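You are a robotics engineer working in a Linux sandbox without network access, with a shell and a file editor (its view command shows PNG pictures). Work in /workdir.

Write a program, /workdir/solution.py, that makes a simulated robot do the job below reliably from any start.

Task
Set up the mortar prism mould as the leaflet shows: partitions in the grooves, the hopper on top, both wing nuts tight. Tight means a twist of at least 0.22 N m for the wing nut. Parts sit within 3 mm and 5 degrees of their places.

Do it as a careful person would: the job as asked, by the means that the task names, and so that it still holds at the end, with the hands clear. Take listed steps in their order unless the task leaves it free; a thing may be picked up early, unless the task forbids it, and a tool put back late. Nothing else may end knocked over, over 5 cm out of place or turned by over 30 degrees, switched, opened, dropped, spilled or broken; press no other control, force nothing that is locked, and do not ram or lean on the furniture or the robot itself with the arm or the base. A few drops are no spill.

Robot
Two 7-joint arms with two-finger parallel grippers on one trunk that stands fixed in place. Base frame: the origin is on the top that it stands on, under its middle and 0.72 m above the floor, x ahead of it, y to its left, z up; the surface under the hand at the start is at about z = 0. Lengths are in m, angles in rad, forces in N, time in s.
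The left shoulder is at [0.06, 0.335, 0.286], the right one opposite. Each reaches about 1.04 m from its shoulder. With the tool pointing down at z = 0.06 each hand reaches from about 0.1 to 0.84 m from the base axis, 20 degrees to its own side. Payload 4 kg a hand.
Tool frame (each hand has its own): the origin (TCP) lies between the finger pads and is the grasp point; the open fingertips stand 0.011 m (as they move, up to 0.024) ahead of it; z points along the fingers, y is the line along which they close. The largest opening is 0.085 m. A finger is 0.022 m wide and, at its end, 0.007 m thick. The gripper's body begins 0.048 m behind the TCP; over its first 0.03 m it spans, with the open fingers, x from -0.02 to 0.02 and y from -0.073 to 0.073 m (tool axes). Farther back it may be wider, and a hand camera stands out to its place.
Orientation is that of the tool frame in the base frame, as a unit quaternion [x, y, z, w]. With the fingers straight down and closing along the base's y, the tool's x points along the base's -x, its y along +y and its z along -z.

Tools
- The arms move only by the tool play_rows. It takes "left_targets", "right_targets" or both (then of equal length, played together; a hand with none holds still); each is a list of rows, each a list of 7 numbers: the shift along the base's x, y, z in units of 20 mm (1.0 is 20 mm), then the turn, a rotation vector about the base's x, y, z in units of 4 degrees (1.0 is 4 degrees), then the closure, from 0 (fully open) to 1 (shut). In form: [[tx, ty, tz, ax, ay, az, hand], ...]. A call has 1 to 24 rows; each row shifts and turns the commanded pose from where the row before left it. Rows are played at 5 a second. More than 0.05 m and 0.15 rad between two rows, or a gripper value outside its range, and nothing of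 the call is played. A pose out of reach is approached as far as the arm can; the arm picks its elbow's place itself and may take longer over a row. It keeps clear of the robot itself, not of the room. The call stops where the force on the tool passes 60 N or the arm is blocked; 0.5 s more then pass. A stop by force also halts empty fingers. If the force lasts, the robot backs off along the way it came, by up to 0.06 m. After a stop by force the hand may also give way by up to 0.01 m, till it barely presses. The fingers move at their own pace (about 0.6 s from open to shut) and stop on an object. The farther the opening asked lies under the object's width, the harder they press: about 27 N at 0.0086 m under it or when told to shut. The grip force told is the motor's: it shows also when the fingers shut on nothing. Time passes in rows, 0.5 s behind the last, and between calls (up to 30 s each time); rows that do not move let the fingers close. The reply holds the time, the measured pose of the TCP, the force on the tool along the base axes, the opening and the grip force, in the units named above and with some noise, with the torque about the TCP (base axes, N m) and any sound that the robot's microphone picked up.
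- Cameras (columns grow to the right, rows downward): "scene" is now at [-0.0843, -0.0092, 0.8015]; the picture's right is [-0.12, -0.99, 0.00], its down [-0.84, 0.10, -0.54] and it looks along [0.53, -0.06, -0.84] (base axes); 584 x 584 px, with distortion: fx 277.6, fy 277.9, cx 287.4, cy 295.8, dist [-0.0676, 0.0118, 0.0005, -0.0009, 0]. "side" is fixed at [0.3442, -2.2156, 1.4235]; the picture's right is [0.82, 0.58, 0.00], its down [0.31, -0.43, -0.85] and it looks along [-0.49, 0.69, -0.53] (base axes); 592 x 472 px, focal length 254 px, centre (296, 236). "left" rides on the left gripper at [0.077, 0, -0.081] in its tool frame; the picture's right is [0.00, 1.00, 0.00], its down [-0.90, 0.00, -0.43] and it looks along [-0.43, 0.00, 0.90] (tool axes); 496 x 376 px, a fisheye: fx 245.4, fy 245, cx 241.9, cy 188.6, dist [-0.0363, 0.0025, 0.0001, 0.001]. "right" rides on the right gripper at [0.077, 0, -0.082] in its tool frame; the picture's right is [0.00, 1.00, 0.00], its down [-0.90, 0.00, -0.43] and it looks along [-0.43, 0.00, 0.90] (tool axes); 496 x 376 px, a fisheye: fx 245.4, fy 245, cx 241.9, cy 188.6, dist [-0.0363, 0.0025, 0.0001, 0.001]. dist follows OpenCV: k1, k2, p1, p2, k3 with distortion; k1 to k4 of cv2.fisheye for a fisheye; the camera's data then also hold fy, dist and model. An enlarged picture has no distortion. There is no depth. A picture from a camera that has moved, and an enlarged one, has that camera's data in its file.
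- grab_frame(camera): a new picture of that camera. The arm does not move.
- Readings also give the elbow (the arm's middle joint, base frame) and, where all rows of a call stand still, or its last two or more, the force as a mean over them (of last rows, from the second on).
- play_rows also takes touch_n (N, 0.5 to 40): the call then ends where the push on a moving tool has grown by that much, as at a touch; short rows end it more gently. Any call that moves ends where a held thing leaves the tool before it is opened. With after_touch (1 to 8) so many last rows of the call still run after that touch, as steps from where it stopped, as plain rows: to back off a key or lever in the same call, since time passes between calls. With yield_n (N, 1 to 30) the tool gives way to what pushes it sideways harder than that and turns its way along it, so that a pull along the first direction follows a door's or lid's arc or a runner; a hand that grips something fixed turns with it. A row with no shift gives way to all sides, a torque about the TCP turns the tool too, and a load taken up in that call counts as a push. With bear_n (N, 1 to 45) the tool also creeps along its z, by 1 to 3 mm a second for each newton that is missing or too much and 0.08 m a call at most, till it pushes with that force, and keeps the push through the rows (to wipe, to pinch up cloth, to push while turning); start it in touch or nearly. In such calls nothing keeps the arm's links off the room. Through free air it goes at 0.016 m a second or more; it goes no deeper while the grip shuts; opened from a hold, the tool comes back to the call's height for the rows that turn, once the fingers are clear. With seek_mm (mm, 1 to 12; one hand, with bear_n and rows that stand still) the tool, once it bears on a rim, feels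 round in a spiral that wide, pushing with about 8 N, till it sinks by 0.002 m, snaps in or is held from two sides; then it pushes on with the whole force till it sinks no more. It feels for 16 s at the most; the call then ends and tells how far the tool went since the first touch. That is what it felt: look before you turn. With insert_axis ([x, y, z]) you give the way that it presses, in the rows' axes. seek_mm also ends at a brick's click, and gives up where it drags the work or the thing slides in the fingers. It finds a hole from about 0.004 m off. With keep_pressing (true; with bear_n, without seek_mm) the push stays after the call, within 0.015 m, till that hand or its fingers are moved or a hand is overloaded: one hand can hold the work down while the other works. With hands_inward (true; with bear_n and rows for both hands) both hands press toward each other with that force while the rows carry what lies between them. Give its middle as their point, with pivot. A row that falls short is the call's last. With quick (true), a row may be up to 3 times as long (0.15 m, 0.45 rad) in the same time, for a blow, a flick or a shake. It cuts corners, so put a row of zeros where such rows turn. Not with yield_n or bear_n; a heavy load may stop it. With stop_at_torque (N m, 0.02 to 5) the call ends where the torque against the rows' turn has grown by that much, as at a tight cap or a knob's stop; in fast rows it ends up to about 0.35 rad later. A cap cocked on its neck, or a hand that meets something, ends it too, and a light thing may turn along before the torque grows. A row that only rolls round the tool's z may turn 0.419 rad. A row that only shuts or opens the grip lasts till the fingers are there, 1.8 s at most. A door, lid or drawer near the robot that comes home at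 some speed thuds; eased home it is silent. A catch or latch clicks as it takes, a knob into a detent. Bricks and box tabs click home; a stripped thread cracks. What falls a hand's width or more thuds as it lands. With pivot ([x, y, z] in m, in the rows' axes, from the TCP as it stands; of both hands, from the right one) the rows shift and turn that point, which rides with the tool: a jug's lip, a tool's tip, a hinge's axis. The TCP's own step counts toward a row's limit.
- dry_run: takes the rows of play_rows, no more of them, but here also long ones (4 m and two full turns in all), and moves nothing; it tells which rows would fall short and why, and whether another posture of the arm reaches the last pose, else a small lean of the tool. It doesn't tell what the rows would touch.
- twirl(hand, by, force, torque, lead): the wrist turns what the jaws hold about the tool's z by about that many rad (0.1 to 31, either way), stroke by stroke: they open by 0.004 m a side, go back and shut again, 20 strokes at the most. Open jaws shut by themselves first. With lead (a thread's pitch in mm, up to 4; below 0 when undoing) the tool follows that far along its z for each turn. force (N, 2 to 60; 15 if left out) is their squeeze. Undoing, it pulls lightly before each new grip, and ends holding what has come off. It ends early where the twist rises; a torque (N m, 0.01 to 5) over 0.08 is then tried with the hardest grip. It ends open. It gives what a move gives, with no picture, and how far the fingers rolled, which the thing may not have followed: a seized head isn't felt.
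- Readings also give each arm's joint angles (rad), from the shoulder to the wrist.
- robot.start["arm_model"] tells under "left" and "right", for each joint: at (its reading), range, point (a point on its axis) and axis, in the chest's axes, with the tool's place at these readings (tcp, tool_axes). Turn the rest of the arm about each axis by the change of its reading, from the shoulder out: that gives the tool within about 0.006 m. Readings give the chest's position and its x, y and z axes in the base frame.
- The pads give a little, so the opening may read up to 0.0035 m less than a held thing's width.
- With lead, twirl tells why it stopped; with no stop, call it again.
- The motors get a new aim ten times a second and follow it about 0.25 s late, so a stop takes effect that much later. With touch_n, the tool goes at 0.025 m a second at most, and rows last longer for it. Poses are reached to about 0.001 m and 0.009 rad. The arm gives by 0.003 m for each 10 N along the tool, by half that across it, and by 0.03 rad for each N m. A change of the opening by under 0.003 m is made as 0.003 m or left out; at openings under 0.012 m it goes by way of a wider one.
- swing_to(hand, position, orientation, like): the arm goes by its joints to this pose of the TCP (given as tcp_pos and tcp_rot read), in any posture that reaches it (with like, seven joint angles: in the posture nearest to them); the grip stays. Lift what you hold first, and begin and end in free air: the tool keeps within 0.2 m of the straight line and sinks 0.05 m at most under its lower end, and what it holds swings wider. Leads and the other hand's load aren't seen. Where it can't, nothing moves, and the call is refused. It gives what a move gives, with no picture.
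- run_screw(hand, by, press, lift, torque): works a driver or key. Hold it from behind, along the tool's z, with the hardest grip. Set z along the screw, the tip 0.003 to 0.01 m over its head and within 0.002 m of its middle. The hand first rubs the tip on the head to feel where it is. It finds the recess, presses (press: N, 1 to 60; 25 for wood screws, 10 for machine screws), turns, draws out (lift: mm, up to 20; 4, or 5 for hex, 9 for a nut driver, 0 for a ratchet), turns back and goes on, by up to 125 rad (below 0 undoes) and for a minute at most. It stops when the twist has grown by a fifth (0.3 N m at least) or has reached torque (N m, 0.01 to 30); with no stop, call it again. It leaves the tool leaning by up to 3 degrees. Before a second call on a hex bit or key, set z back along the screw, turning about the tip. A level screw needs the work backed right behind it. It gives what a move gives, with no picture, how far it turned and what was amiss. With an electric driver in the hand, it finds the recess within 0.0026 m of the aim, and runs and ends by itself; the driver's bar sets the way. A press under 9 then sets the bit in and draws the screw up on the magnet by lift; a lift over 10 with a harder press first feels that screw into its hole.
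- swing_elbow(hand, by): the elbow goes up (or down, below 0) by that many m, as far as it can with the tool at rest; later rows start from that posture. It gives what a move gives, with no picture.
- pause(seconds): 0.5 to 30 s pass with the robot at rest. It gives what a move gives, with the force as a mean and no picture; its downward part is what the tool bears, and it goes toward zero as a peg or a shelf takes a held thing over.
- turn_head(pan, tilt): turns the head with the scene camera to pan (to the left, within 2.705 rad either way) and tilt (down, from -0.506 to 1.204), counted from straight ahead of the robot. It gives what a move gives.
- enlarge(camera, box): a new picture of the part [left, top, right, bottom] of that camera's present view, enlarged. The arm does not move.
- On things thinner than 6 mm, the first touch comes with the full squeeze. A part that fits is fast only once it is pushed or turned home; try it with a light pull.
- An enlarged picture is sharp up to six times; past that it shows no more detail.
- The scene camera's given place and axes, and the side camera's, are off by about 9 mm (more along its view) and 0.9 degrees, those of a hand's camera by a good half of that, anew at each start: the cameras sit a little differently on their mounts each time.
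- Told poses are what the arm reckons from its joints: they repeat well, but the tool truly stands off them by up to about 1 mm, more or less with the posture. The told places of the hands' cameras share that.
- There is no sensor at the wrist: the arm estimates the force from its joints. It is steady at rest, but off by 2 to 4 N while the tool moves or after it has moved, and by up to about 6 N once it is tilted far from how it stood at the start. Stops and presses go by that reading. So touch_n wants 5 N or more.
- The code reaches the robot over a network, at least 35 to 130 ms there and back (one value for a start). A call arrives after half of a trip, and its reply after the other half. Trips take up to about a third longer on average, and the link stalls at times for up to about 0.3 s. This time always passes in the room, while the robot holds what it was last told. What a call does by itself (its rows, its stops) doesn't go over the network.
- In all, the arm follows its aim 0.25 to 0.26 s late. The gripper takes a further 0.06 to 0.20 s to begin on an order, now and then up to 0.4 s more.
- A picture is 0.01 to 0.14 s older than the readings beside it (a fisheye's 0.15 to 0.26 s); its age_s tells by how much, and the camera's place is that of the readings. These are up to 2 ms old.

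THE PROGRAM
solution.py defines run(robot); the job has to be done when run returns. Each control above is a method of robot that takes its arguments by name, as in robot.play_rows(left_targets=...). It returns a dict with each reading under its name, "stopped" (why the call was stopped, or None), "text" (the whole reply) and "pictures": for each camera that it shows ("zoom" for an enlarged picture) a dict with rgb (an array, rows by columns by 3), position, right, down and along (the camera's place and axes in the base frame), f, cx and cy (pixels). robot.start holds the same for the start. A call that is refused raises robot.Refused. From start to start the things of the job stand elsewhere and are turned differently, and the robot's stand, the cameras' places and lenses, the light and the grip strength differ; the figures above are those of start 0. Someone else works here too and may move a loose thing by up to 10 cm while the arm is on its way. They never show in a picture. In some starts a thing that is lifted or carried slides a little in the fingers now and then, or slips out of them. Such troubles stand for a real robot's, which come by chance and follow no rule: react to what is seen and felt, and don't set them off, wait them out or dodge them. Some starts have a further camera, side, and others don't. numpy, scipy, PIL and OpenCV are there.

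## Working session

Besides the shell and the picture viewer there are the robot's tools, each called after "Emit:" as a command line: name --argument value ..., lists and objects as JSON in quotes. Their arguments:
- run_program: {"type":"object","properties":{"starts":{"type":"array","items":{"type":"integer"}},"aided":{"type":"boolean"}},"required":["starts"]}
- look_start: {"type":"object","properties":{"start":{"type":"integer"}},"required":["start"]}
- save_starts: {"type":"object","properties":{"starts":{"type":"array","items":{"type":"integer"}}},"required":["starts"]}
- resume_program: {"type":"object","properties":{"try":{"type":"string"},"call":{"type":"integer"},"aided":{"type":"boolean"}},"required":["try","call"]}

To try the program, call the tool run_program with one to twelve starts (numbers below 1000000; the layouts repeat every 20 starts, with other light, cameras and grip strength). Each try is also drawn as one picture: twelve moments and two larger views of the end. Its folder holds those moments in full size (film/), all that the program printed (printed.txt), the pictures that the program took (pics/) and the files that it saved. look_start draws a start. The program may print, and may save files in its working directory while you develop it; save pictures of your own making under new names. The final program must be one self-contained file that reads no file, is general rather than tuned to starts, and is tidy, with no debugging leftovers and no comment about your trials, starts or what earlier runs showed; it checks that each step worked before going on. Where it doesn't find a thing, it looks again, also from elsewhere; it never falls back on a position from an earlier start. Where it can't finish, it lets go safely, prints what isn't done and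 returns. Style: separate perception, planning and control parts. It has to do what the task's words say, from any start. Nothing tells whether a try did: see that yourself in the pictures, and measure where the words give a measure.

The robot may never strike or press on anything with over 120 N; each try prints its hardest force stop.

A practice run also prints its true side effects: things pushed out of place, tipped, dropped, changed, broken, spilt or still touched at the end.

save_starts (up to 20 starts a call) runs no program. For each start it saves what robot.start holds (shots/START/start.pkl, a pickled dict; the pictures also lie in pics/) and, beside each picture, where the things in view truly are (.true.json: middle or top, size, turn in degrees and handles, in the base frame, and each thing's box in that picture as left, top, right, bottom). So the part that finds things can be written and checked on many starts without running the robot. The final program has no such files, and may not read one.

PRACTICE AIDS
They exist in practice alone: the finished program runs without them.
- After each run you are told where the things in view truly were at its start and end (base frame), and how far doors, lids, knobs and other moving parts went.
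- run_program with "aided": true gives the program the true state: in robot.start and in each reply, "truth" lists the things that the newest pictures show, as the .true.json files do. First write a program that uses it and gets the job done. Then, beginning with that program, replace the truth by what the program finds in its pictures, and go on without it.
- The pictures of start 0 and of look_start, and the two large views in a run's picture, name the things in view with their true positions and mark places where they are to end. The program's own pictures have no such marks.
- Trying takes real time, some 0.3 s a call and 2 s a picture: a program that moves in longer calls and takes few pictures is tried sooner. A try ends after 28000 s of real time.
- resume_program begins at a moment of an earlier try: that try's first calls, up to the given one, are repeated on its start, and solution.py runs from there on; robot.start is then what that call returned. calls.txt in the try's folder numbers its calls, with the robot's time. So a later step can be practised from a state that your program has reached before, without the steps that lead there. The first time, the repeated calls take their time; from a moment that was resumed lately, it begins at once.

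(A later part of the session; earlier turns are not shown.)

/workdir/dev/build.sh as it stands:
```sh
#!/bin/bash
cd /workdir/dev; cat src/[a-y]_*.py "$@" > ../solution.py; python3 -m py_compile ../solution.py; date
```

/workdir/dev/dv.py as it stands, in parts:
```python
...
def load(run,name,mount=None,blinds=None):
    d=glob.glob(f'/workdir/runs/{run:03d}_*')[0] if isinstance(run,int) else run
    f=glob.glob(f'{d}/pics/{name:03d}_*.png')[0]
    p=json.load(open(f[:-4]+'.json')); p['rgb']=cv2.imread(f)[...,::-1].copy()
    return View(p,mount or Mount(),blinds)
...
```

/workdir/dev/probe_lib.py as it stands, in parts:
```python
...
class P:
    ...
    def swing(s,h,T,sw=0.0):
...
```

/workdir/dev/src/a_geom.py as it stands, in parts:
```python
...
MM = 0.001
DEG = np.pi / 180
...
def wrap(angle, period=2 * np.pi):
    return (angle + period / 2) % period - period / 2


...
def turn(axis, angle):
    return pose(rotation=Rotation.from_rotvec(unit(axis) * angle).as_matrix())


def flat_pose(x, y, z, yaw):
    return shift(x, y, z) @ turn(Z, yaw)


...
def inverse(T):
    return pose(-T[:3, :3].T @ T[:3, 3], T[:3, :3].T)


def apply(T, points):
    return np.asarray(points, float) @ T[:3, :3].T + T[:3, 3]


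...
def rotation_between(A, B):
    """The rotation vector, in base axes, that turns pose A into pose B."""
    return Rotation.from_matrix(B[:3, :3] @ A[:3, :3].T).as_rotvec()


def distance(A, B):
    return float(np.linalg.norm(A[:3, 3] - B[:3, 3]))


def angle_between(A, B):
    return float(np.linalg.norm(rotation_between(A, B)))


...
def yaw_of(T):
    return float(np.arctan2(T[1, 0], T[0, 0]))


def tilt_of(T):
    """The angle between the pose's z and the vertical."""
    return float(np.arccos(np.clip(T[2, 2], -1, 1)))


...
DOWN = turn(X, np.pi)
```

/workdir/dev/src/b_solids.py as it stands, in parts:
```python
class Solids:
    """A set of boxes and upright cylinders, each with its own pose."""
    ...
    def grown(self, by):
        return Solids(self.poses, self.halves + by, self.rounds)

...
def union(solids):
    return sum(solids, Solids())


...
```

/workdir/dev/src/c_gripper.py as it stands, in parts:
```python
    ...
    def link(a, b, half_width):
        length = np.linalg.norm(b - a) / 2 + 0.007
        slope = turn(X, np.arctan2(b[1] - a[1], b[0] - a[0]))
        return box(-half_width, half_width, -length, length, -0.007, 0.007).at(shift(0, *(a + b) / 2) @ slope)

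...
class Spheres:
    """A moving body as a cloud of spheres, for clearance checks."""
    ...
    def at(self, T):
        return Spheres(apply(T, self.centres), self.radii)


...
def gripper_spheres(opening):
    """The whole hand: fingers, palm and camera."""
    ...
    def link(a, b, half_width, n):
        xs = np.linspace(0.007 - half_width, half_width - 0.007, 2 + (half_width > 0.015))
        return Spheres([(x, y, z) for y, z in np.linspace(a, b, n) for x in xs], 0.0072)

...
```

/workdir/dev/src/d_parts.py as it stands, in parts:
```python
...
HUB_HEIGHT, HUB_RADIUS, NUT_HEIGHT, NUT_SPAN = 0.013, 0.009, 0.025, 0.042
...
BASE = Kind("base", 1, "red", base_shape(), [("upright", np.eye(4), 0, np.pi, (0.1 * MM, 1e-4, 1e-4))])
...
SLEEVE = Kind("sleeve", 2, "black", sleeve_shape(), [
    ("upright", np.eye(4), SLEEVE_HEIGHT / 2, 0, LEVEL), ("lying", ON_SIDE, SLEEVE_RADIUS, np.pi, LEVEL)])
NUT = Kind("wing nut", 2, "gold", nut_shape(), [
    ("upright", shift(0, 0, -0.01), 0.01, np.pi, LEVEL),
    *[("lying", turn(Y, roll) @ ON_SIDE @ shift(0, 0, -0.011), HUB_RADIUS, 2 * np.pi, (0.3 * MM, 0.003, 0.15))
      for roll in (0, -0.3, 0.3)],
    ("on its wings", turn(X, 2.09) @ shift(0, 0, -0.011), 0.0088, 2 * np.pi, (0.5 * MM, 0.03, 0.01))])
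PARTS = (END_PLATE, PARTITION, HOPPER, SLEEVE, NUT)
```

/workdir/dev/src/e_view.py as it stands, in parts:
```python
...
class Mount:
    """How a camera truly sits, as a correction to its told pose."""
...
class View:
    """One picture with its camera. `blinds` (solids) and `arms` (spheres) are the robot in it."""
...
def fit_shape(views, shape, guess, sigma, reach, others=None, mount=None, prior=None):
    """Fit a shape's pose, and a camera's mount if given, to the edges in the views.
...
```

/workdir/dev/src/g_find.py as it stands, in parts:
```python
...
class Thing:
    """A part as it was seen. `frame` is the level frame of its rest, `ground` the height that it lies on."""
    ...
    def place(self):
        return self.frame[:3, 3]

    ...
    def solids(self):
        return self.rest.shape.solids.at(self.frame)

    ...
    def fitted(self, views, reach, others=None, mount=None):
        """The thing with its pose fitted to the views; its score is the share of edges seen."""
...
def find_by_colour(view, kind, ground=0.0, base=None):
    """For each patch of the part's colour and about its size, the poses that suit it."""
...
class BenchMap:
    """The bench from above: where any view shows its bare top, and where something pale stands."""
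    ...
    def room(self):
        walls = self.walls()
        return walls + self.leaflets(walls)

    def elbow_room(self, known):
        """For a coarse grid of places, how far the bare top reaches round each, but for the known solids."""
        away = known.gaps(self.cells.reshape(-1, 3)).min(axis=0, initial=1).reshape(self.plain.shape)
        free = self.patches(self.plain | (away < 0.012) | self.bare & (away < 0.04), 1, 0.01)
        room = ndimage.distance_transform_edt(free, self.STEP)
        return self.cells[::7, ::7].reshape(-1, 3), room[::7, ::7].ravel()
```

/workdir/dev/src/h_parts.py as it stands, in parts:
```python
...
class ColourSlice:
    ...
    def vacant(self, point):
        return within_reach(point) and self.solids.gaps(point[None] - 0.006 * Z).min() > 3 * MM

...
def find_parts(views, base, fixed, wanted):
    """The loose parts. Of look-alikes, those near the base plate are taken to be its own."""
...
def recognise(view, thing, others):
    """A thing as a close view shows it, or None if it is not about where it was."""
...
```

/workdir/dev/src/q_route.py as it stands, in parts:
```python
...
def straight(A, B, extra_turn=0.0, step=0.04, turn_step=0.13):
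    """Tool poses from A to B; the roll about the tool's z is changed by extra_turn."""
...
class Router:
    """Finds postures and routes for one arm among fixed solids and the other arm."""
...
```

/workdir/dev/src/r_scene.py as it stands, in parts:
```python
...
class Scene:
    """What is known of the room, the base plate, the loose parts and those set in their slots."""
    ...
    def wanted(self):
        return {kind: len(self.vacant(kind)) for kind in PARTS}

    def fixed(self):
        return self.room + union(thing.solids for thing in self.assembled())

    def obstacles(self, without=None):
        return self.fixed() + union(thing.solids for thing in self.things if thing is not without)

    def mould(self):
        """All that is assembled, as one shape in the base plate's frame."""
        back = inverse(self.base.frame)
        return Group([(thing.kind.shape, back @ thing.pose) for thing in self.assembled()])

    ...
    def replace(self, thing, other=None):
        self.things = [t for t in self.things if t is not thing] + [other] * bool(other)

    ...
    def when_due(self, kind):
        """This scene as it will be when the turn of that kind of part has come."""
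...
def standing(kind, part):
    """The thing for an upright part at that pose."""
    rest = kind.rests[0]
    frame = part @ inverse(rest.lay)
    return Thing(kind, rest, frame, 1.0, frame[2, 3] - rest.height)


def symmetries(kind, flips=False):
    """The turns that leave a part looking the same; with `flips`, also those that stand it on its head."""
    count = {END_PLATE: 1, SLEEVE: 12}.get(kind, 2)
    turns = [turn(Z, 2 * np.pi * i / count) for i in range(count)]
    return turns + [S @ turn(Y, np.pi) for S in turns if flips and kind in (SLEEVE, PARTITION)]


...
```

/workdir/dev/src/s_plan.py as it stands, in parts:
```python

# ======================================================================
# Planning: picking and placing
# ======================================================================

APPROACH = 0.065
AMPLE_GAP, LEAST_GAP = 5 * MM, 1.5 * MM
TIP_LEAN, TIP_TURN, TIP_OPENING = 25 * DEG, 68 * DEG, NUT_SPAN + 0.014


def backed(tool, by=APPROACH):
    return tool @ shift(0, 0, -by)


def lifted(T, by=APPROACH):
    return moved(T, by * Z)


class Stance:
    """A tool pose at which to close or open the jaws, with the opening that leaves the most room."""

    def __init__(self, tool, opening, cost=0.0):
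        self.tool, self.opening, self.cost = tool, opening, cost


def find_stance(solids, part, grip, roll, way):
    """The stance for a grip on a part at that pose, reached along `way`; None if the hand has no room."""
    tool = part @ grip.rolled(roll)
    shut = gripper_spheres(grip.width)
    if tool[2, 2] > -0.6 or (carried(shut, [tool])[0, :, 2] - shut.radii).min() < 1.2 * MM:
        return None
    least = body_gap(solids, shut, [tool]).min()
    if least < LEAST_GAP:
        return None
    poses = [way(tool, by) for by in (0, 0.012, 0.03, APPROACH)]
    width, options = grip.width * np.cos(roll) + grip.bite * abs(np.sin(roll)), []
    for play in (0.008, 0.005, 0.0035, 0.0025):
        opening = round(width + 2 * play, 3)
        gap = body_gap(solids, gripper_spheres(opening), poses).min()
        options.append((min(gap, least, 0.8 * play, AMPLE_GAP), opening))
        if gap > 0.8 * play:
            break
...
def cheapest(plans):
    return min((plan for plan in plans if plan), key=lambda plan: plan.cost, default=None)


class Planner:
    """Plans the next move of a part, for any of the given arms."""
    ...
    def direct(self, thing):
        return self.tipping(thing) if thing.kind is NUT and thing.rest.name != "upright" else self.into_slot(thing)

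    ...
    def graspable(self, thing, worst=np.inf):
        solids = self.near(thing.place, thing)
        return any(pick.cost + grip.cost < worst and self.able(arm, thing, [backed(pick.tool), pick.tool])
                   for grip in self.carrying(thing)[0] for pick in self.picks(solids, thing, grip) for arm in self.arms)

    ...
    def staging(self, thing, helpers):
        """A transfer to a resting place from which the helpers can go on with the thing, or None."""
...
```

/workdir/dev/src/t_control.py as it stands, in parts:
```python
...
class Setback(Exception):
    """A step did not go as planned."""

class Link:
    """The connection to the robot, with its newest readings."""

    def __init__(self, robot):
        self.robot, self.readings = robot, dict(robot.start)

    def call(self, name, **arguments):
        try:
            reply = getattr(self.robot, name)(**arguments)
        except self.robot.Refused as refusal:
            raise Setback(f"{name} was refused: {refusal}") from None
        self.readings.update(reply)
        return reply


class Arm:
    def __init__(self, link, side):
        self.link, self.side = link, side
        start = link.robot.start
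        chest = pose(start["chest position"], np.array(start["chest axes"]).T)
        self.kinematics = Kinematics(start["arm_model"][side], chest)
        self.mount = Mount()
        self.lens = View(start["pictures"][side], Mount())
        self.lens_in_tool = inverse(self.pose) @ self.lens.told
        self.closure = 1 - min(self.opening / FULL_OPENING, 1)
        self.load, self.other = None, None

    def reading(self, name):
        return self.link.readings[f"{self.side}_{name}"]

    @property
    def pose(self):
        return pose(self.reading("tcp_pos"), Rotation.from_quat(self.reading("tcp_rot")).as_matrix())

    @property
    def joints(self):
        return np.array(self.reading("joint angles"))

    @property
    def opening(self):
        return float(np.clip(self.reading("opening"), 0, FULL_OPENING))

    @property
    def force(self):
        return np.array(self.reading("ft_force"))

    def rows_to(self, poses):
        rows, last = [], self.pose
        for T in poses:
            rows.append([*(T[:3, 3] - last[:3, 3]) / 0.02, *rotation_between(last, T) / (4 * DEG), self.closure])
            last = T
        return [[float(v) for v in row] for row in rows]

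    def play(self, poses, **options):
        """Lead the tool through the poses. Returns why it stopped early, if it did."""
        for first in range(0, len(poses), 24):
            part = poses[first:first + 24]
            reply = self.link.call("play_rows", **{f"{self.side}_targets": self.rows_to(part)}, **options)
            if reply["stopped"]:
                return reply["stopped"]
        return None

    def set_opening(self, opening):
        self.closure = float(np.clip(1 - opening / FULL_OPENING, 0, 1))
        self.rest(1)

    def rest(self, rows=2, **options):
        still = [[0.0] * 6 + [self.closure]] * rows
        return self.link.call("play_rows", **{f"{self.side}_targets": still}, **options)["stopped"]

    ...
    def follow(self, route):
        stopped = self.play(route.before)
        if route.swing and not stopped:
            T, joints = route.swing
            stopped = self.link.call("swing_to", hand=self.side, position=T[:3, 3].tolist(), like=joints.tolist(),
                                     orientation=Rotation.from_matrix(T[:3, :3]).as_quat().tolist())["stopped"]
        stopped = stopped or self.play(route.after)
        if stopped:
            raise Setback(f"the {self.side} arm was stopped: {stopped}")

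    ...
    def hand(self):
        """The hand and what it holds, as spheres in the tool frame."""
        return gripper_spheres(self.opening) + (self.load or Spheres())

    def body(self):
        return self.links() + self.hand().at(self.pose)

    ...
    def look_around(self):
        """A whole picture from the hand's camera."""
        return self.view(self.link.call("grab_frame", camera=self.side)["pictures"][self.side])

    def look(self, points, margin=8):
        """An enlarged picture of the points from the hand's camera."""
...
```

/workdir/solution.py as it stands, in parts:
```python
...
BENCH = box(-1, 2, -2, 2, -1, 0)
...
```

```bash
cd /workdir/dev; python3 - <<'E'
p='src/t_control.py'; s=open(p).read()
s=s.replace('''class Arm:
    def __init__(self, link, side):
        self.link, self.side = link, side
''','''class Held:
    """A part in the jaws: its pose in the tool frame, and the least opening that still holds it."""

    def __init__(self, kind, in_tool, width):
        self.kind, self.in_tool, self.least = kind, in_tool, 0.6 * width - 2 * MM


class Arm:
    def __init__(self, link, side):
        self.link, self.side = link, side
''')
s=s.replace('''        self.load, self.other = None, None
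''','''        self.held, self.other, self.parked_body, self.base_frame = None, None, None, None
''')
i=s.index('    def play(self'); j=s.index('    def set_opening')
s=s[:i]+'''    def order(self, name, **arguments):
        """One call that moves this arm. Returns why it stopped early, if it did."""
        stopped = self.link.call(name, **arguments)["stopped"]
        if self.held and self.opening < self.held.least:
            name, self.held = self.held.kind.name, None
            raise Lost(f"the {name} slipped out of the jaws")
        return stopped

    def play(self, poses, **options):
        """Lead the tool through the poses. A held part that only shifts in the jaws does not end the move."""
        jolts = 0
        while poses:
            poses = straight(self.pose, poses[0], step=0.048, turn_step=0.145) + poses[1:]
            part, poses = poses[:24], poses[24:]
            stopped = self.order("play_rows", **{f"{self.side}_targets": self.rows_to(part)}, **options)
            if stopped and "left the tool" in stopped and jolts < 5:
                reached = np.argmin([distance(T, self.pose) + 0.1 * angle_between(T, self.pose) for T in part])
                poses, jolts = part[reached:] + poses, jolts + 1
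            elif stopped:
                return stopped
        return None

'''+s[j:]
s=s.replace('''        return self.link.call("play_rows", **{f"{self.side}_targets": still}, **options)["stopped"]''','''        return self.order("play_rows", **{f"{self.side}_targets": still}, **options)''')
s=s.replace('''            stopped = self.link.call("swing_to", hand=self.side, position=T[:3, 3].tolist(), like=joints.tolist(),
                                     orientation=Rotation.from_matrix(T[:3, :3]).as_quat().tolist())["stopped"]''','''            stopped = self.order("swing_to", hand=self.side, position=T[:3, 3].tolist(), like=joints.tolist(),
                                 orientation=Rotation.from_matrix(T[:3, :3]).as_quat().tolist())''')
s=s.replace('''        return gripper_spheres(self.opening) + (self.load or Spheres())''','''        load = self.held.kind.spheres.at(self.held.in_tool) if self.held else Spheres()
        return gripper_spheres(round(self.opening, 3)) + load''')
s=s.replace('''class Link:''','''class Lost(Setback):
    """A part is not where it was thought to be."""


class Link:''')
s=s.replace('''    def rows_to(self''','''    @property
    def twist(self):
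        return self.reading("moment")[2]

    @property
    def part(self):
        """The pose of the held part."""
        return self.pose @ self.held.in_tool

    def tool_for(self, part):
        """The tool pose that brings the held part to that pose."""
        return part @ inverse(self.held.in_tool)

    def rows_to(self''')
open(p,'w').write(s)

p='src/v_survey.py'; s=open(p).read()
s='''

# ======================================================================
# Control: travelling and surveying
# ======================================================================

PARK_OFFSET = 0.4
VANTAGES = ((0.0, 0.28), (0.07, 0.24), (-0.06, 0.32))


def downward(x, y, z, yaw):
    """The tool pointing down; at yaw 0 its camera is on the side of the base's +x."""
    return flat_pose(x, y, z, yaw) @ DOWN


class Cell:
    """The two arms and the scene that they work in."""

    def __init__(self, robot):
        self.link, self.scene = Link(robot), Scene()
        self.left, self.right = self.arms = Arm(self.link, "left"), Arm(self.link, "right")
        self.left.other, self.right.other = self.right, self.left
        self.vantages = itertools.cycle(VANTAGES)

    def go(self, arm, goals, then=()):
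        """Travel to one of the goals: an early one, by a short route, if possible without a swing."""
        router = Router(arm.kinematics, BENCH + self.scene.obstacles(), arm.other.body(), arm.hand())
        for swings in (False, True):
            best = None
            for rank, goal in enumerate(goals):
                if best and best[0] < 2 * rank + len(straight(arm.pose, goal)):
                    continue
                route = router.route(arm.joints, arm.pose, goal, then, swings)
                if route and (not best or 2 * rank + len(route) < best[0]):
                    best = 2 * rank + len(route), route, goal
            if best:
                return arm.follow(best[1])
        raise Setback(f"the {arm.side} arm finds no clear way")

    def hover(self, arm, x, y, z, yaw):
        """Bring the tool to about that place, pointing down, and let it come to rest."""
        inward = -np.sign(y - self.scene.base.place[1])
        self.go(arm, [downward(x + dx, y + inward * dy, z, yaw + turned * DEG)
                      for dy in (0, 0.04, 0.08) for dx in (0, 0.05) for turned in (0, -15, 15, -30, 30)])
        arm.rest(1)

    def park(self, arm):
        """Take the arm well aside of the base plate."""
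        x, y, _ = self.scene.base.place
        aside = np.sign(arm.kinematics.shoulder[1])
        if aside * (arm.pose[1, 3] - y) < PARK_OFFSET - 0.09 or arm.pose[2, 3] < 0.23:
            self.hover(arm, x, y + aside * PARK_OFFSET, 0.28, 0)
        arm.parked_body = arm.body()

    def first_look(self):
        """Find the walls and the base plate, roughly, in the pictures of the start."""
        pictures = self.link.robot.start["pictures"]
        views = [arm.view(pictures[arm.side]) for arm in self.arms]
        views.append(View(pictures["scene"], Mount(), None, self.left.body() + self.right.body()))
        self.scene.room = BenchMap(views).room().grown(0.01)
        bases = [poses[0] for view in views for poses in find_by_colour(view, BASE)]
        base = max(bases, key=lambda thing: thing.score)
        base.frame = flat_pose(*base.place, wrap(yaw_of(base.frame), np.pi))
        self.scene.base = base

    def calibrate(self, arm):
        """Fit the camera's mount, and the base plate, to three close views of the plate."""
        base, views = self.scene.base, []
        for yaw in (np.pi, np.pi / 2, 0):
            self.hover(arm, *base.place[:2], 0.19, yaw)
            views.append(arm.look(base.points, margin=20))
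        found = [poses[0] for view in views for poses in find_by_colour(view, BASE) if poses[0].score > 0.85]
        if found:
            yaw = np.mean([wrap(yaw_of(thing.frame), np.pi) for thing in found])
            base.frame = flat_pose(*np.mean([thing.place for thing in found], axis=0), yaw)
        for reach in (0.008, 0.003):
            base = base.fitted(views, reach, mount=arm.mount)
        if base.score < 0.5:
            raise Setback("the base plate does not show clearly")
        self.scene.base, arm.base_frame = base, base.frame

    def survey(self):
        """Look over the whole bench with both hands' cameras, from other places each time, and list the loose parts."""
        scene, views = self.scene, []
        ahead, height = next(self.vantages)
        for arm, steps in ((self.right, (-0.38, -0.19, 0)), (self.left, (0.4, 0.2, 0))):
            self.park(arm.other)
            for yaw, order in ((np.pi, steps), (0, steps[::-1])):
                for step in order:
                    self.hover(arm, scene.base.place[0] + ahead, scene.base.place[1] + step, height, yaw)
                    views.append(arm.look_around())
                if arm.base_frame is None:
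                    self.calibrate(arm)
        self.park(self.left)
        bench = BenchMap(views)
        if not len(scene.spots):
            scene.room = bench.room().grown(0.005)
        scene.things = find_parts(views, scene.base, scene.fixed(), scene.wanted())
        scene.spots, scene.elbow_room = bench.elbow_room(union(t.solids for t in scene.things if t.kind.colour))
'''
open(p,'w').write(s)

p='src/h_parts.py'; s=open(p).read()
s+='''

def fit_held(view, kind, guess, others):
    """The fit of a part in the jaws, where it may have slid or swung between the pads."""
    size = np.abs(kind.shape.points).max()
    sigma = [4 * MM, 2 * MM, 3 * MM, 0.03, 0.05, 0.03] if size > 0.03 else [2 * MM, MM, 2 * MM, 0.05, 0.05, 0.05]
    best = fit_shape([view], kind.shape, guess, sigma, 0.003, others)
    if best.support < 0.7:
        wide = fit_shape([view], kind.shape, guess, 3 * np.array(sigma), min(0.012, size / 3), others)
        best = max(best, fit_shape([view], kind.shape, wide.pose, sigma, 0.002, others), key=lambda fit: fit.support)
    return best


def fit_mould(view, scene, guess, others):
    """The frame of the base plate, by all that shows of the mould as it stands."""
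    sigma = [MM, MM, 0.5 * MM, 0.002, 0.002, 0.005]
    fit = fit_shape([view], scene.mould(), guess, sigma, 0.002, others)
    return fit.pose if fit.support > 0.4 else guess
'''
open(p,'w').write(s)

p='src/s_plan.py'; s=open(p).read()
s+='''
    def next_move(self, things, helpers):
        """A move for one of the things: straight to its goal if possible, else by way of a resting place."""
        return (cheapest(self.direct(thing) for thing in things)
                or next(filter(None, (self.staging(thing, helpers) for thing in things)), None))
'''
open(p,'w').write(s)
E
cat > src/w_skills.py <<'E'


# ======================================================================
# Control: handling the parts
# ======================================================================

TOUCH, PUSH = 9, 10
HOVER_HIGH, HOVER_LOW = 0.045, 0.012
THREAD_PITCH, NUT_TRAVEL = 1.25 * MM, 7 * MM
TIGHT = 0.4


def misfit(kind, part, seat):
    """How far a part is from its seat: in place, and in turn."""
    if kind in (SLEEVE, NUT):
        return distance(part, seat), min(tilt_of(part), np.pi - tilt_of(part))
    return distance(part, seat), min(angle_between(part @ S, seat) for S in symmetries(kind, flips=True))


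class Fitter(Cell):
    """Takes parts, lays them down and sets them into the mould."""

    def inspect(self, arm, thing):
        """The thing as the hand's camera shows it from close by."""
        arm.rest(1)
        found = recognise(arm.look(thing.points, margin=25), thing, self.scene.obstacles(thing))
        self.scene.replace(thing, found)
        if not found:
            raise Lost(f"the {thing.kind.name} is not where it was seen")
        return found

    def line_up(self, plan, choose):
        """Bring the hand before the thing, and plan anew for what it sees there till the plan holds."""
        arm = plan.arm
        self.park(arm.other)
        for _ in range(3):
            arm.set_opening(plan.pick.opening)
            self.go(arm, [backed(plan.pick.tool)], [plan.pick.tool])
            thing = self.inspect(arm, plan.thing)
            plan = choose(thing, [arm]) if thing.kind is plan.thing.kind else None
            if not plan or distance(backed(plan.pick.tool), arm.pose) < 0.015 > angle_between(plan.pick.tool, arm.pose) / 20:
                break
        return plan

    def grasp(self, arm, stance, thing, part, width):
        """Close the jaws on a thing, which they then hold at the pose `part`."""
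        arm.set_opening(stance.opening)
        self.go(arm, [backed(stance.tool)], [stance.tool])
        stopped = arm.move(backed(stance.tool, 0.008), 0.008, touch_n=TOUCH) or arm.move(stance.tool, 0.004, touch_n=TOUCH)
        if not stopped:
            arm.set_opening(0)
        if stopped or not -5 * MM < arm.opening - width < 3 * MM:
            arm.set_opening(stance.opening)
            arm.move(backed(stance.tool))
            raise Lost(f"the jaws did not close on the {thing.kind.name} as planned")
        arm.held = Held(thing.kind, inverse(stance.tool) @ part, width)
        self.scene.replace(thing)

    def take(self, plan):
        arm = plan.arm
        self.grasp(arm, plan.pick, plan.thing, plan.pick.tool @ inverse(plan.grip.tool), plan.grip.width)
        top = lifted(arm.pose)
        if arm.move(lifted(arm.pose, 0.02), 0.005, touch_n=17) or arm.move(top):
            raise Setback(f"the {plan.thing.kind.name} does not come free")

    def refit(self, arm, points=()):
        """Look at the held part, and at further points, and note how the part sits in the jaws."""
        arm.rest(2)
        kind = arm.held.kind
        view = arm.look(np.vstack([apply(arm.part, kind.shape.points), *points]))
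        fit = fit_held(view, kind, arm.part, self.scene.obstacles())
        if fit.support > 0.4:
            arm.held.in_tool = inverse(arm.pose) @ fit.pose
        return view

    def release(self, arm, opening):
        arm.held = None
        arm.set_opening(opening)
        arm.move(lifted(arm.pose))

    def lay_down(self, arm, goal, opening, result):
        self.go(arm, [arm.tool_for(lifted(goal, HOVER_HIGH))], [arm.tool_for(goal)])
        self.refit(arm)
        if not arm.move(arm.tool_for(lifted(goal, 0.006)), 0.008, touch_n=TOUCH):
            arm.move(arm.tool_for(lifted(goal, -0.001)), 0.002, touch_n=6)
        self.release(arm, opening)
        self.scene.replace(None, result)

    def tip_up(self, plan):
        arm = plan.arm
        self.grasp(arm, plan.pick, plan.thing, plan.thing.pose, NUT_SPAN)
        arm.held = None
        arm.play(plan.arc)
        self.release(arm, plan.pick.opening)
        self.scene.replace(None, plan.result)

    def lower_into(self, arm, slot, goal):
        """Aim by one picture of both the part and the mould, and lower the part. Returns how far it stays too high."""
        arm.move(arm.tool_for(lifted(goal, slot.depth + HOVER_LOW)))
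        kind = slot.kind
        view = self.refit(arm, [apply(lifted(goal, by), kind.shape.points) for by in (0, -0.05 * (kind is NUT))])
        frame = fit_mould(view, self.scene, arm.base_frame, kind.shape.solids.at(arm.part))
        goal = frame @ inverse(arm.base_frame) @ goal
        for above in (0.007, 0.003):
            arm.move(arm.tool_for(lifted(goal, slot.depth + above)))
        arm.move(arm.tool_for(lifted(goal, -0.003)), 0.004, touch_n=8)
        if arm.part[2, 3] - goal[2, 3] > 0.0025:
            arm.rest(2, bear_n=PUSH, seek_mm=3)
            arm.move(lifted(arm.pose, goal[2, 3] - arm.part[2, 3] - 0.003), 0.004, touch_n=8)
        return arm.part[2, 3] - goal[2, 3]

    def insert(self, arm, slot, goal):
        goal = arm.base_frame @ inverse(self.scene.base.frame) @ goal
        self.go(arm, [arm.tool_for(lifted(goal, slot.depth + HOVER_HIGH))], [arm.tool_for(goal)])
        self.refit(arm)
        for _ in range(4):
            if self.lower_into(arm, slot, goal) < 0.0025:
                return
            arm.move(lifted(arm.pose, goal[2, 3] + slot.depth + HOVER_LOW - arm.part[2, 3]))
        arm.move(lifted(arm.pose, HOVER_HIGH))
        raise Setback(f"the {slot.kind.name} does not go in")

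    def confirm(self, arm, slot, part):
        """Look at a part that was let go in its slot, and note it there if it sits right."""
        scene, kind = self.scene, slot.kind
        arm.rest(1)
        view = arm.look(apply(part, kind.shape.points), margin=25)
        frame = fit_mould(view, scene, arm.base_frame, kind.shape.solids.at(part))
        back = scene.base.frame @ inverse(frame)
        others = scene.mould().solids.at(frame)
        sigma = [1.5 * MM, 1.5 * MM, MM, 0.01, 0.01, 0.1 if kind is NUT else 0.01]
        fit = fit_shape([view], kind.shape, part, sigma, 0.003, others)
        thing = standing(kind, back @ fit.pose)
        off, turned = misfit(kind, thing.pose, scene.seat(slot))
        if fit.support < 0.4 or off > 2.5 * MM or turned > 4 * DEG:
            scene.replace(None, thing)
            raise Setback(f"the {kind.name} does not sit right")
        slot.thing = thing

    def screw_on(self, arm):
        """Turn the held nut down its stud by half turns till it is tight."""
        start = arm.pose
        for _ in range(24):
            T = arm.pose
            stopped = arm.play([T @ turn(Z, a) for a in np.linspace(0, np.pi, 13)[1:]], bear_n=4, stop_at_torque=0.25)
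            say('stroke',arm.pose[:3,3],round(rotation_between(T,arm.pose)[2]/DEG),arm.opening,arm.force,arm.reading('moment'),stopped and stopped[:90]); truth(self.link,'nut')
            if stopped:
                break
            held, arm.held = arm.held, None
            arm.set_opening(NUT_SPAN + 0.012)
            T = pose([*start[:2, 3], arm.pose[2, 3]], start[:3, :3])
            arm.play([T @ turn(Z, a) for a in np.linspace(np.pi, 0, 9)])
            arm.set_opening(0)
            arm.held = held
        arm.rest(3); say(arm.joints,arm.reading('moment'))
        for k in range(10):
            arm.play([arm.pose@turn(Z,.1)]); arm.rest(3); say('more',arm.pose[:3,3],round(yaw_of(arm.pose)/DEG),arm.opening,arm.force,arm.reading('moment')); truth(self.link,'nut')
            if abs(arm.twist)>0.5: break

    def perform(self, plan):
        if isinstance(plan, Tipping):
            return self.tip_up(plan)
        arm, goal = plan.arm, plan.place.tool @ inverse(plan.grip.tool)
        self.take(plan)
        if not plan.slot:
            return self.lay_down(arm, goal, plan.place.opening, plan.result)
        self.insert(arm, plan.slot, goal)
        if plan.slot.kind is NUT:
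            self.screw_on(arm)
            plan.slot.seat = lifted(plan.slot.seat, -NUT_TRAVEL)
        part = arm.part
        self.release(arm, NUT_SPAN + 0.012 if plan.slot.kind is NUT else plan.place.opening)
        self.confirm(arm, plan.slot, part)
E
cat > src/y_job.py <<'E'


# ======================================================================
# The job
# ======================================================================

PATIENCE = 8


class Job:
    """Follows the leaflet step by step, and takes up a step again where it went wrong."""

    def __init__(self, robot):
        self.fitter = Fitter(robot)
        self.scene, self.arms = self.fitter.scene, self.fitter.arms

    def move(self, things, choose):
        plan = choose(things, self.arms)
        if not plan:
            raise Lost("no part can be taken")
        plan = self.fitter.line_up(plan, lambda thing, arms: choose([thing], arms))
        if plan:
            self.fitter.perform(plan)

    def onward(self, things, arms):
        return Planner(self.scene, arms).next_move(things, self.arms)

    def aside(self, things, arms):
        return Planner(self.scene, arms).staging(things[0], self.arms)

    def clear_the_way(self):
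        """Small parts that the finished mould would wall in are first laid where they can be taken."""
        for thing in [thing for thing in self.scene.things if thing.kind in (SLEEVE, NUT)]:
            if not Planner(self.scene.when_due(thing.kind), self.arms).graspable(thing, 2.5):
                self.attempt(lambda: self.move([thing], self.aside))

    def advance(self, kind):
        things = [thing for thing in self.scene.things if thing.kind is kind]
        lying = [thing for thing in things if kind is NUT and thing.rest.name != "upright"]
        self.move(lying or things, self.onward)

    def attempt(self, step):
        try:
            step()
            return True
        except Setback as setback:
            say('SETBACK', repr(setback))
            if STRICT: raise
            if isinstance(setback, Lost):
                self.fitter.survey()
            return False

    def run(self):
        self.fitter.first_look()
        self.fitter.survey()
        self.clear_the_way()
        for kind in PARTS:
            setbacks = 0
            while self.scene.vacant(kind):
                setbacks += not self.attempt(lambda: self.advance(kind))
                if setbacks > PATIENCE:
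                    raise Setback("too many setbacks")
        for arm in self.arms:
            self.fitter.park(arm)


def run(robot):
    Job(robot).run()
E
cat > hooks.py <<'E'


import pickle, time, traceback
STRICT=False
np.set_printoptions(precision=4,suppress=True,linewidth=200)
def six(T): return np.r_[T[:3,3]*1000,Rotation.from_matrix(T[:3,:3]).as_rotvec()/DEG].round(1)
LOG=open('log.txt','w'); NOW={'t':0,'n':0,'p':0}
def say(*a): print('%4d p%d %.0fs'%(NOW['n'],NOW['p'],NOW['t']),*a,file=LOG,flush=True)
def truth(link,name):
    if 'truth' in link.robot.start:
        t=link.call('grab_frame',camera='scene')['truth']
        say('     truth',[(x['centre'],x['yaw'],x.get('tilt')) for x in t if name in x['name']])
_call=Link.call
def call(self,name,**k):
    NOW['n']+=1
    r=_call(self,name,**k); NOW['t']=r.get('time_s',NOW['t']); NOW['p']+=name in('grab_frame','enlarge')
    extra=[l[:130] for l in r.get('text','').split('\n') if l and not l.startswith(('left','right','chest','head','time_s','picture')) and 'as much as was asked' not in l]
    if extra and name not in('grab_frame','enlarge'): say('  !',name,*extra)
    return r
Link.call=call
def slim(v): return dict(rgb=v.rgb,told=v.told,f=v.f,centre=v.centre,model=v.model,dist=v.dist,blinds=(v.blinds.poses,v.blinds.halves,v.blinds.rounds),arms=(v.arms.centres,v.arms.radii),error=v.mount.error,mount=id(v.mount))
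def slim_thing(t): return ((BASE,*PARTS).index(t.kind),t.kind.rests.index(t.rest),t.frame,t.score,t.ground)
def fat_thing(a,b,*c): k=(BASE,*PARTS)[a]; return Thing(k,k.rests[b],*c)
def keep(name,view,**k): pickle.dump(dict(view=slim(view),**k),open('v%03d_%s.pkl'%(NOW['p'],name),'wb'))
def wrap_fn(owner,name,after):
    f=owner[name] if isinstance(owner,dict) else getattr(owner,name)
    def g(*a,**k):
        r=f(*a,**k); after(r,*a); return r
    owner.__setitem__(name,g) if isinstance(owner,dict) else setattr(owner,name,g)
def th(t): return t and '%s %s (%.4f %.4f %.4f) %.0f s%.2f'%(t.kind.name,t.rest.name,*t.place,yaw_of(t.frame)/DEG,t.score)
def desc(p):
    if not p: return 'NONE'
    if not isinstance(p,Transfer): return type(p).__name__+' '+p.arm.side
    g=p.grip; return '%s %s pitch%.0f roll%.0f bite%.0f open%.0f c%.1f'%(p.arm.side,'-> '+th(p.result) if p.result else 'slot',np.arcsin(g.contact[0,2])/DEG,np.arcsin(p.pick.tool[2,1])/DEG,g.bite*1e3,p.pick.opening*1e3,p.cost)
wrap_fn(Arm,'follow',lambda r,a,route: route.swing and say('  swing',a.side,a.pose[:3,3],a.joints.round(1)))
wrap_fn(Cell,'calibrate',lambda r,c,a: say('cal',six(a.base_frame),round(c.scene.base.score,2),six(a.mount.error)))
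def _parts(r,views,base,fixed,wanted):
    say('survey','; '.join(th(t) for t in r)); pickle.dump(dict(views=[slim(v) for v in views],base=base.frame,fixed=fixed.__dict__),open('survey%03d.pkl'%NOW['p'],'wb'))
wrap_fn(globals(),'find_parts',_parts)
def _rec(r,view,thing,others): say(' see',th(r),'was',six(inverse(thing.frame)@r.frame) if r else th(thing)); keep('see',view,thing=slim_thing(thing),others=others.__dict__)
wrap_fn(globals(),'recognise',_rec)
def _held(r,view,kind,guess,others): say('  held',six(inverse(guess)@r.pose),round(r.support,2),r.count); keep('held',view,kind=kind.name,guess=guess,others=others.__dict__)
wrap_fn(globals(),'fit_held',_held)
wrap_fn(globals(),'fit_mould',lambda r,view,scene,guess,o: say('  mould',six(inverse(guess)@r),'FAILED'*(r is guess)))
wrap_fn(Fitter,'line_up',lambda r,*a: say('PLAN',desc(r)))
wrap_fn(Fitter,'grasp',lambda r,f,arm,*a: say('  grasp w=%.4f'%arm.opening))
wrap_fn(Fitter,'lower_into',lambda r,f,arm,slot,goal: say('  lowered %.1f'%(r*1e3),six(inverse(goal)@arm.part),arm.force))
_misfit=misfit
def misfit(kind,part,seat):
    r=_misfit(kind,part,seat); say('  misfit',kind.name,(part[:3,3]-seat[:3,3])*1e3,'%.1f'%(r[1]/DEG)); return r
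def checkpoint(f):
    sc=f.scene
    pickle.dump(dict(room=sc.room.__dict__,base=slim_thing(sc.base),things=[slim_thing(t) for t in sc.things],slots=[(s.seat,s.thing and slim_thing(s.thing)) for s in sc.slots],spots=(sc.spots,sc.elbow_room),arms=[(a.mount.error,a.base_frame,a.parked_body.__dict__) for a in f.arms],n=NOW['n']),open('state%04d.pkl'%NOW['n'],'wb'))
def restore(f,path):
    d=pickle.load(open(path,'rb')); sc=f.scene
    sc.room=Solids(**d['room']); sc.base=fat_thing(*d['base']); sc.things=[fat_thing(*t) for t in d['things']]; sc.spots,sc.elbow_room=d['spots']; NOW['n']=d['n']
    for s,(seat,t) in zip(sc.slots,d['slots']): s.seat,s.thing=seat,t and fat_thing(*t)
    for a,(e,b,pb) in zip(f.arms,d['arms']): a.mount.error,a.base_frame,a.parked_body=e,b,Spheres(**pb)
_move=Job.move
def move(self,*a): checkpoint(self.fitter); say('----'); _move(self,*a)
Job.move=move
_run=run
def run(robot):
    try: _run(robot); say('END')
    except Exception: say(traceback.format_exc())
E
echo 'STRICT=True' > strict.py; ./build.sh hooks.py strict.py
```

```text
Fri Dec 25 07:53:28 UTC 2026
```

Emit:
run_program --starts '[8,2]' --aided true

```text
start 8: the program ran to its end; ended at 104 s after 68 calls; force stops 0; side effects: none; picture: runs/031_start8/film.png
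truly, at the start (base frame, m): partition plate middle [0.381, 0.374, 0.02], turned 152.0 degrees; partition plate middle [0.337, 0.293, 0.025], turned 1.0 degrees; partition plate middle [0.338, 0.23, 0.025], turned 0.0 degrees; partition plate middle [0.338, 0.186, 0.025], turned 0.0 degrees; grooved end plate middle [0.338, 0.142, 0.025], turned -90.0 degrees; grooved end plate middle [0.338, 0.098, 0.025], turned -90.0 degrees; filling hopper middle [0.38, -0.373, 0.014], turned 5.0 degrees; clamp sleeve middle [0.448, -0.081, 0.013], turned -98.0 degrees; clamp sleeve middle [0.49, 0.18, 0.013], turned -31.0 degrees; wing nut middle [0.503, 0.003, 0.009], turned 148.0 degrees; wing nut middle [0.46, -0.234, 0.009], turned -20.0 degrees; leaflet middle [0.647, -0.042, 0.133], turned -90.0 degrees; steel roller middle [0.451, -0.555, 0.021], turned -90.0 degrees
truly, at the end (base frame, m): partition plate middle [0.381, 0.374, 0.02], turned 152.0 degrees; partition plate middle [0.337, 0.293, 0.025], turned 1.0 degrees; partition plate middle [0.338, 0.23, 0.025], turned 0.0 degrees; partition plate middle [0.338, 0.186, 0.025], turned 0.0 degrees; grooved end plate middle [0.338, 0.142, 0.025], turned -90.0 degrees; grooved end plate middle [0.342, 0.074, 0.016], turned 90.0 degrees; filling hopper middle [0.38, -0.373, 0.014], turned 5.0 degrees; clamp sleeve middle [0.448, -0.081, 0.013], turned -98.0 degrees; clamp sleeve middle [0.49, 0.18, 0.013], turned -31.0 degrees; wing nut middle [0.503, 0.003, 0.009], turned 148.0 degrees; wing nut middle [0.46, -0.234, 0.009], turned -20.0 degrees; leaflet middle [0.647, -0.042, 0.133], turned -90.0 degrees

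start 2: the program ran to its end; ended at 187 s after 122 calls; force stops 0; side effects: none; picture: runs/031_start2/film.png
truly, at the start (base frame, m): partition plate middle [0.39, 0.392, 0.02], turned 168.0 degrees; partition plate middle [0.518, 0.228, 0.02], turned -91.0 degrees; partition plate middle [0.338, 0.23, 0.025], turned 0.0 degrees; partition plate middle [0.338, 0.186, 0.025], turned 0.0 degrees; grooved end plate middle [0.338, 0.142, 0.025], turned -90.0 degrees; grooved end plate middle [0.338, 0.098, 0.025], turned -90.0 degrees; filling hopper middle [0.352, -0.32, 0.014], turned -3.0 degrees; clamp sleeve middle [0.446, -0.208, 0.013], turned 89.0 degrees; clamp sleeve middle [0.45, -0.09, 0.013], turned 137.0 degrees; wing nut middle [0.462, 0.064, 0.009], turned -98.0 degrees; wing nut middle [0.452, -0.025, 0.009], turned -73.0 degrees; leaflet middle [0.644, -0.101, 0.133], turned -89.0 degrees
truly, at the end (base frame, m): partition plate middle [0.39, 0.392, 0.02], turned 168.0 degrees; partition plate middle [0.518, 0.228, 0.02], turned -91.0 degrees; partition plate middle [0.338, 0.229, 0.025], turned 0.0 degrees; partition plate middle [0.338, 0.186, 0.025], turned 0.0 degrees; grooved end plate middle [0.332, -0.005, 0.032], turned 90.0 degrees; grooved end plate middle [0.334, -0.179, 0.032], turned -90.0 degrees; filling hopper middle [0.352, -0.32, 0.014], turned -3.0 degrees; clamp sleeve middle [0.446, -0.208, 0.013], turned 89.0 degrees; clamp sleeve middle [0.45, -0.09, 0.013], turned 137.0 degrees; wing nut middle [0.462, 0.064, 0.009], turned -98.0 degrees; wing nut middle [0.452, -0.025, 0.009], turned -73.0 degrees; steel roller middle [0.295, -0.555, 0.021], turned -90.0 degrees; steel roller middle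 [0.295, -0.617, 0.021], turned -90.0 degrees; steel roller middle [0.451, -0.555, 0.021], turned -90.0 degrees; steel roller middle [0.451, -0.617, 0.021], turned -90.0 degrees; steel roller middle [0.295, -0.679, 0.021], turned -90.0 degrees
```

```bash
cd /workdir/runs; cat 031_start8/log.txt 031_start2/log.txt | cut -c1-260
```

```text
  20 p6 29s cal [333.2 -91.4  -0.    0.   -0.    0.3] 0.9 [-0.9  3.7 -1.6 -0.3 -0.3 -0.2]
  48 p15 67s cal [331.8 -93.    0.   -0.   -0.   -0. ] 0.84 [-2.4  0.7  1.5  0.1 -0.1  0.1]
  57 p18 75s survey end plate upright (0.3369 0.0974 0.0246) 0 s0.81; end plate upright (0.3373 0.1424 0.0237) 0 s0.75; partition upright (0.3363 0.2917 0.0236) 1 s0.86; partition upright (0.3369 0.2243 0.0249) 0 s0.83; partition upright (0.3370 0.1890 0.0245)
  57 p18 75s ----
  61 p19 92s  see end plate upright (0.3374 0.0988 0.0254) 0 s0.97 was [ 0.5  1.4  0.8 -1.   0.4  0.3]
  61 p19 92s PLAN right slot pitch-35 roll-0 bite20 open30 c2.6
  66 p19 100s   grasp w=0.0140
  68 p19 104s   ! play_rows stopped in row 2 (right hand): the held thing left the tool; the commanded pose is now the measured one
  68 p19 104s SETBACK Lost('the end plate slipped out of the jaws')
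  68 p19 104s Traceback (most recent call last):
  File "solution.py", line 2300, in run
    try: _run(robot); say('END')
         ~~~~^^^^^^^
  File "solution.py", line 2236, in run
    Job(robot).run()
    ~~~~~~~~~~~~~~^^
  File "solution.py", line 2228, in run
    setbacks += not self.attempt(lambda: self.advance(kind))
                    ~~~~~~~~~~~~^^^^^^^^^^^^^^^^^^^^^^^^^^^^
  File "solution.py", line 2212, in attempt
    step()
    ~~~~^^
  File "solution.py", line 2228, in <lambda>
    setbacks += not self.attempt(lambda: self.advance(kind))
                                         ~~~~~~~~~~~~^^^^^^
  File "solution.py", line 2208, in advance
    self.move(lying or things, self.onward)
    ~~~~~~~~~^^^^^^^^^^^^^^^^^^^^^^^^^^^^^^
  File "solution.py", line 2296, in move
    def move(self,*a): checkpoint(self.fitter); say('----'); _move(self,*a)
                                                             ~~~~~^^^^^^^^^
  File "solution.py", line 2191, in move
    self.fitter.perform(plan)
    ~~~~~~~~~~~~~~~~~~~^^^^^^
  File "solution.py", line 2159, in perform
    self.take(plan)
    ~~~~~~~~~^^^^^^
  File "solution.py", line 2058, in take
    if arm.move(lifted(arm.pose, 0.02), 0.005, touch_n=17) or arm.move(top):
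                                                              ~~~~~~~~^^^^^
  File "solution.py", line 1853, in move
    return self.play(straight(self.pose, goal, step=step), **options)
           ~~~~~~~~~^^^^^^^^^^^^^^^^^^^^^^^^^^^^^^^^^^^^^^^^^^^^^^^^^
  File "solution.py", line 1836, in play
    stopped = self.order("play_rows", **{f"{self.side}_targets": self.rows_to(part)}, **options)
  File "solution.py", line 1827, in order
    raise Lost(f"the {name} slipped out of the jaws")
<run_path>.Lost: the end plate slipped out of the jaws

  21 p6 30s cal [333.3 -92.4  -0.   -0.   -0.    0. ] 0.87 [ 3.1 -4.3 -4.3 -0.5  0.1 -0.1]
  51 p15 80s cal [331.9 -92.3  -0.   -0.   -0.    0.2] 0.82 [-3.2 -1.9 -4.   0.3 -0.4 -0.1]
  60 p18 90s survey end plate upright (0.3373 0.0978 0.0245) 0 s0.82; end plate upright (0.3374 0.1428 0.0235) 0 s0.74; partition upright (0.3362 0.1897 0.0241) 0 s0.85; partition upright (0.3365 0.2293 0.0241) 0 s0.84; partition upright (0.5185 0.2266 0.0130)
  60 p18 90s ----
  64 p19 108s  see end plate upright (0.3374 0.0979 0.0247) 0 s0.95 was [ 0.1  0.1  0.2 -0.5  0.2 -0.1]
  64 p19 108s PLAN right slot pitch-35 roll0 bite20 open30 c2.6
  69 p19 116s   grasp w=0.0139
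  74 p20 122s   held [-0.   0.5 -0.  -0.   0.   0.1] 0.93 232
  77 p21 124s   held [ 0.3 -0.3  0.6 -0.   0.3  0.1] 0.84 228
  77 p21 124s   mould [ 0.5  0.6 -0.1 -0.1 -0.  -0. ] 
  80 p21 128s   lowered 0.3 [ 0.1  1.   0.4 -0.   0.2 -0.1] [-3.2  1.3 -5.6]
  84 p22 131s   mould [ 0.2  0.5 -0.1 -0.1 -0.   0. ] 
  84 p22 131s   misfit end plate [-0.419   0.4158 -0.4248] 0.3
  84 p22 131s ----
  90 p23 141s  see end plate upright (0.3363 0.1416 0.0244) 0 s0.96 was [-1.1 -1.1  1.  -4.7  0.8 -0.4]
  90 p23 141s PLAN left slot pitch-35 roll-0 bite20 open30 c2.9
  95 p23 148s   grasp w=0.0139
 101 p24 159s   held [ 1.3 -0.1  0.3  0.4 -0.4  0. ] 0.96 234
 104 p25 161s   held [ 0.1  0.2 -0.   0.   0.  -0.1] 0.89 235
 104 p25 161s   mould [-0.4  0.3 -0.1 -0.   0.   0. ] 
 107 p25 165s   lowered -0.0 [ 0.1  0.  -0.1 -0.1  0.   0.2] [ 3.7  0.  -4.4]
 111 p26 168s   mould [-0.4  0.1  0.4 -0.1  0.   0. ] 
 111 p26 168s   misfit end plate [ 0.8173 -0.1304 -1.0041] 0.4
 111 p26 168s ----
 116 p27 178s  see partition upright (0.3357 0.2296 0.0219) 0 s0.77 was [-0.8  0.3 -2.2 -0.5  0.8 -0. ]
 116 p27 178s PLAN left slot pitch0 roll-0 bite20 open26 c1.2
 121 p27 185s   grasp w=0.0099
 122 p27 187s   ! play_rows stopped in row 4 (left hand): the held thing left the tool; the commanded pose is now the measured one
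 122 p27 187s SETBACK Lost('the partition slipped out of the jaws')
 122 p27 187s Traceback (most recent call last):
  File "solution.py", line 2300, in run
    try: _run(robot); say('END')
         ~~~~^^^^^^^
  File "solution.py", line 2236, in run
    Job(robot).run()
    ~~~~~~~~~~~~~~^^
  File "solution.py", line 2228, in run
    setbacks += not self.attempt(lambda: self.advance(kind))
                    ~~~~~~~~~~~~^^^^^^^^^^^^^^^^^^^^^^^^^^^^
  File "solution.py", line 2212, in attempt
    step()
    ~~~~^^
  File "solution.py", line 2228, in <lambda>
    setbacks += not self.attempt(lambda: self.advance(kind))
                                         ~~~~~~~~~~~~^^^^^^
  File "solution.py", line 2208, in advance
    self.move(lying or things, self.onward)
    ~~~~~~~~~^^^^^^^^^^^^^^^^^^^^^^^^^^^^^^
  File "solution.py", line 2296, in move
    def move(self,*a): checkpoint(self.fitter); say('----'); _move(self,*a)
                                                             ~~~~~^^^^^^^^^
  File "solution.py", line 2191, in move
    self.fitter.perform(plan)
    ~~~~~~~~~~~~~~~~~~~^^^^^^
  File "solution.py", line 2159, in perform
    self.take(plan)
    ~~~~~~~~~^^^^^^
  File "solution.py", line 2058, in take
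    if arm.move(lifted(arm.pose, 0.02), 0.005, touch_n=17) or arm.move(top):
       ~~~~~~~~^^^^^^^^^^^^^^^^^^^^^^^^^^^^^^^^^^^^^^^^^^^
  File "solution.py", line 1853, in move
    return self.play(straight(self.pose, goal, step=step), **options)
           ~~~~~~~~~^^^^^^^^^^^^^^^^^^^^^^^^^^^^^^^^^^^^^^^^^^^^^^^^^
  File "solution.py", line 1836, in play
    stopped = self.order("play_rows", **{f"{self.side}_targets": self.rows_to(part)}, **options)
  File "solution.py", line 1827, in order
    raise Lost(f"the {name} slipped out of the jaws")
<run_path>.Lost: the partition slipped out of the jaws
```

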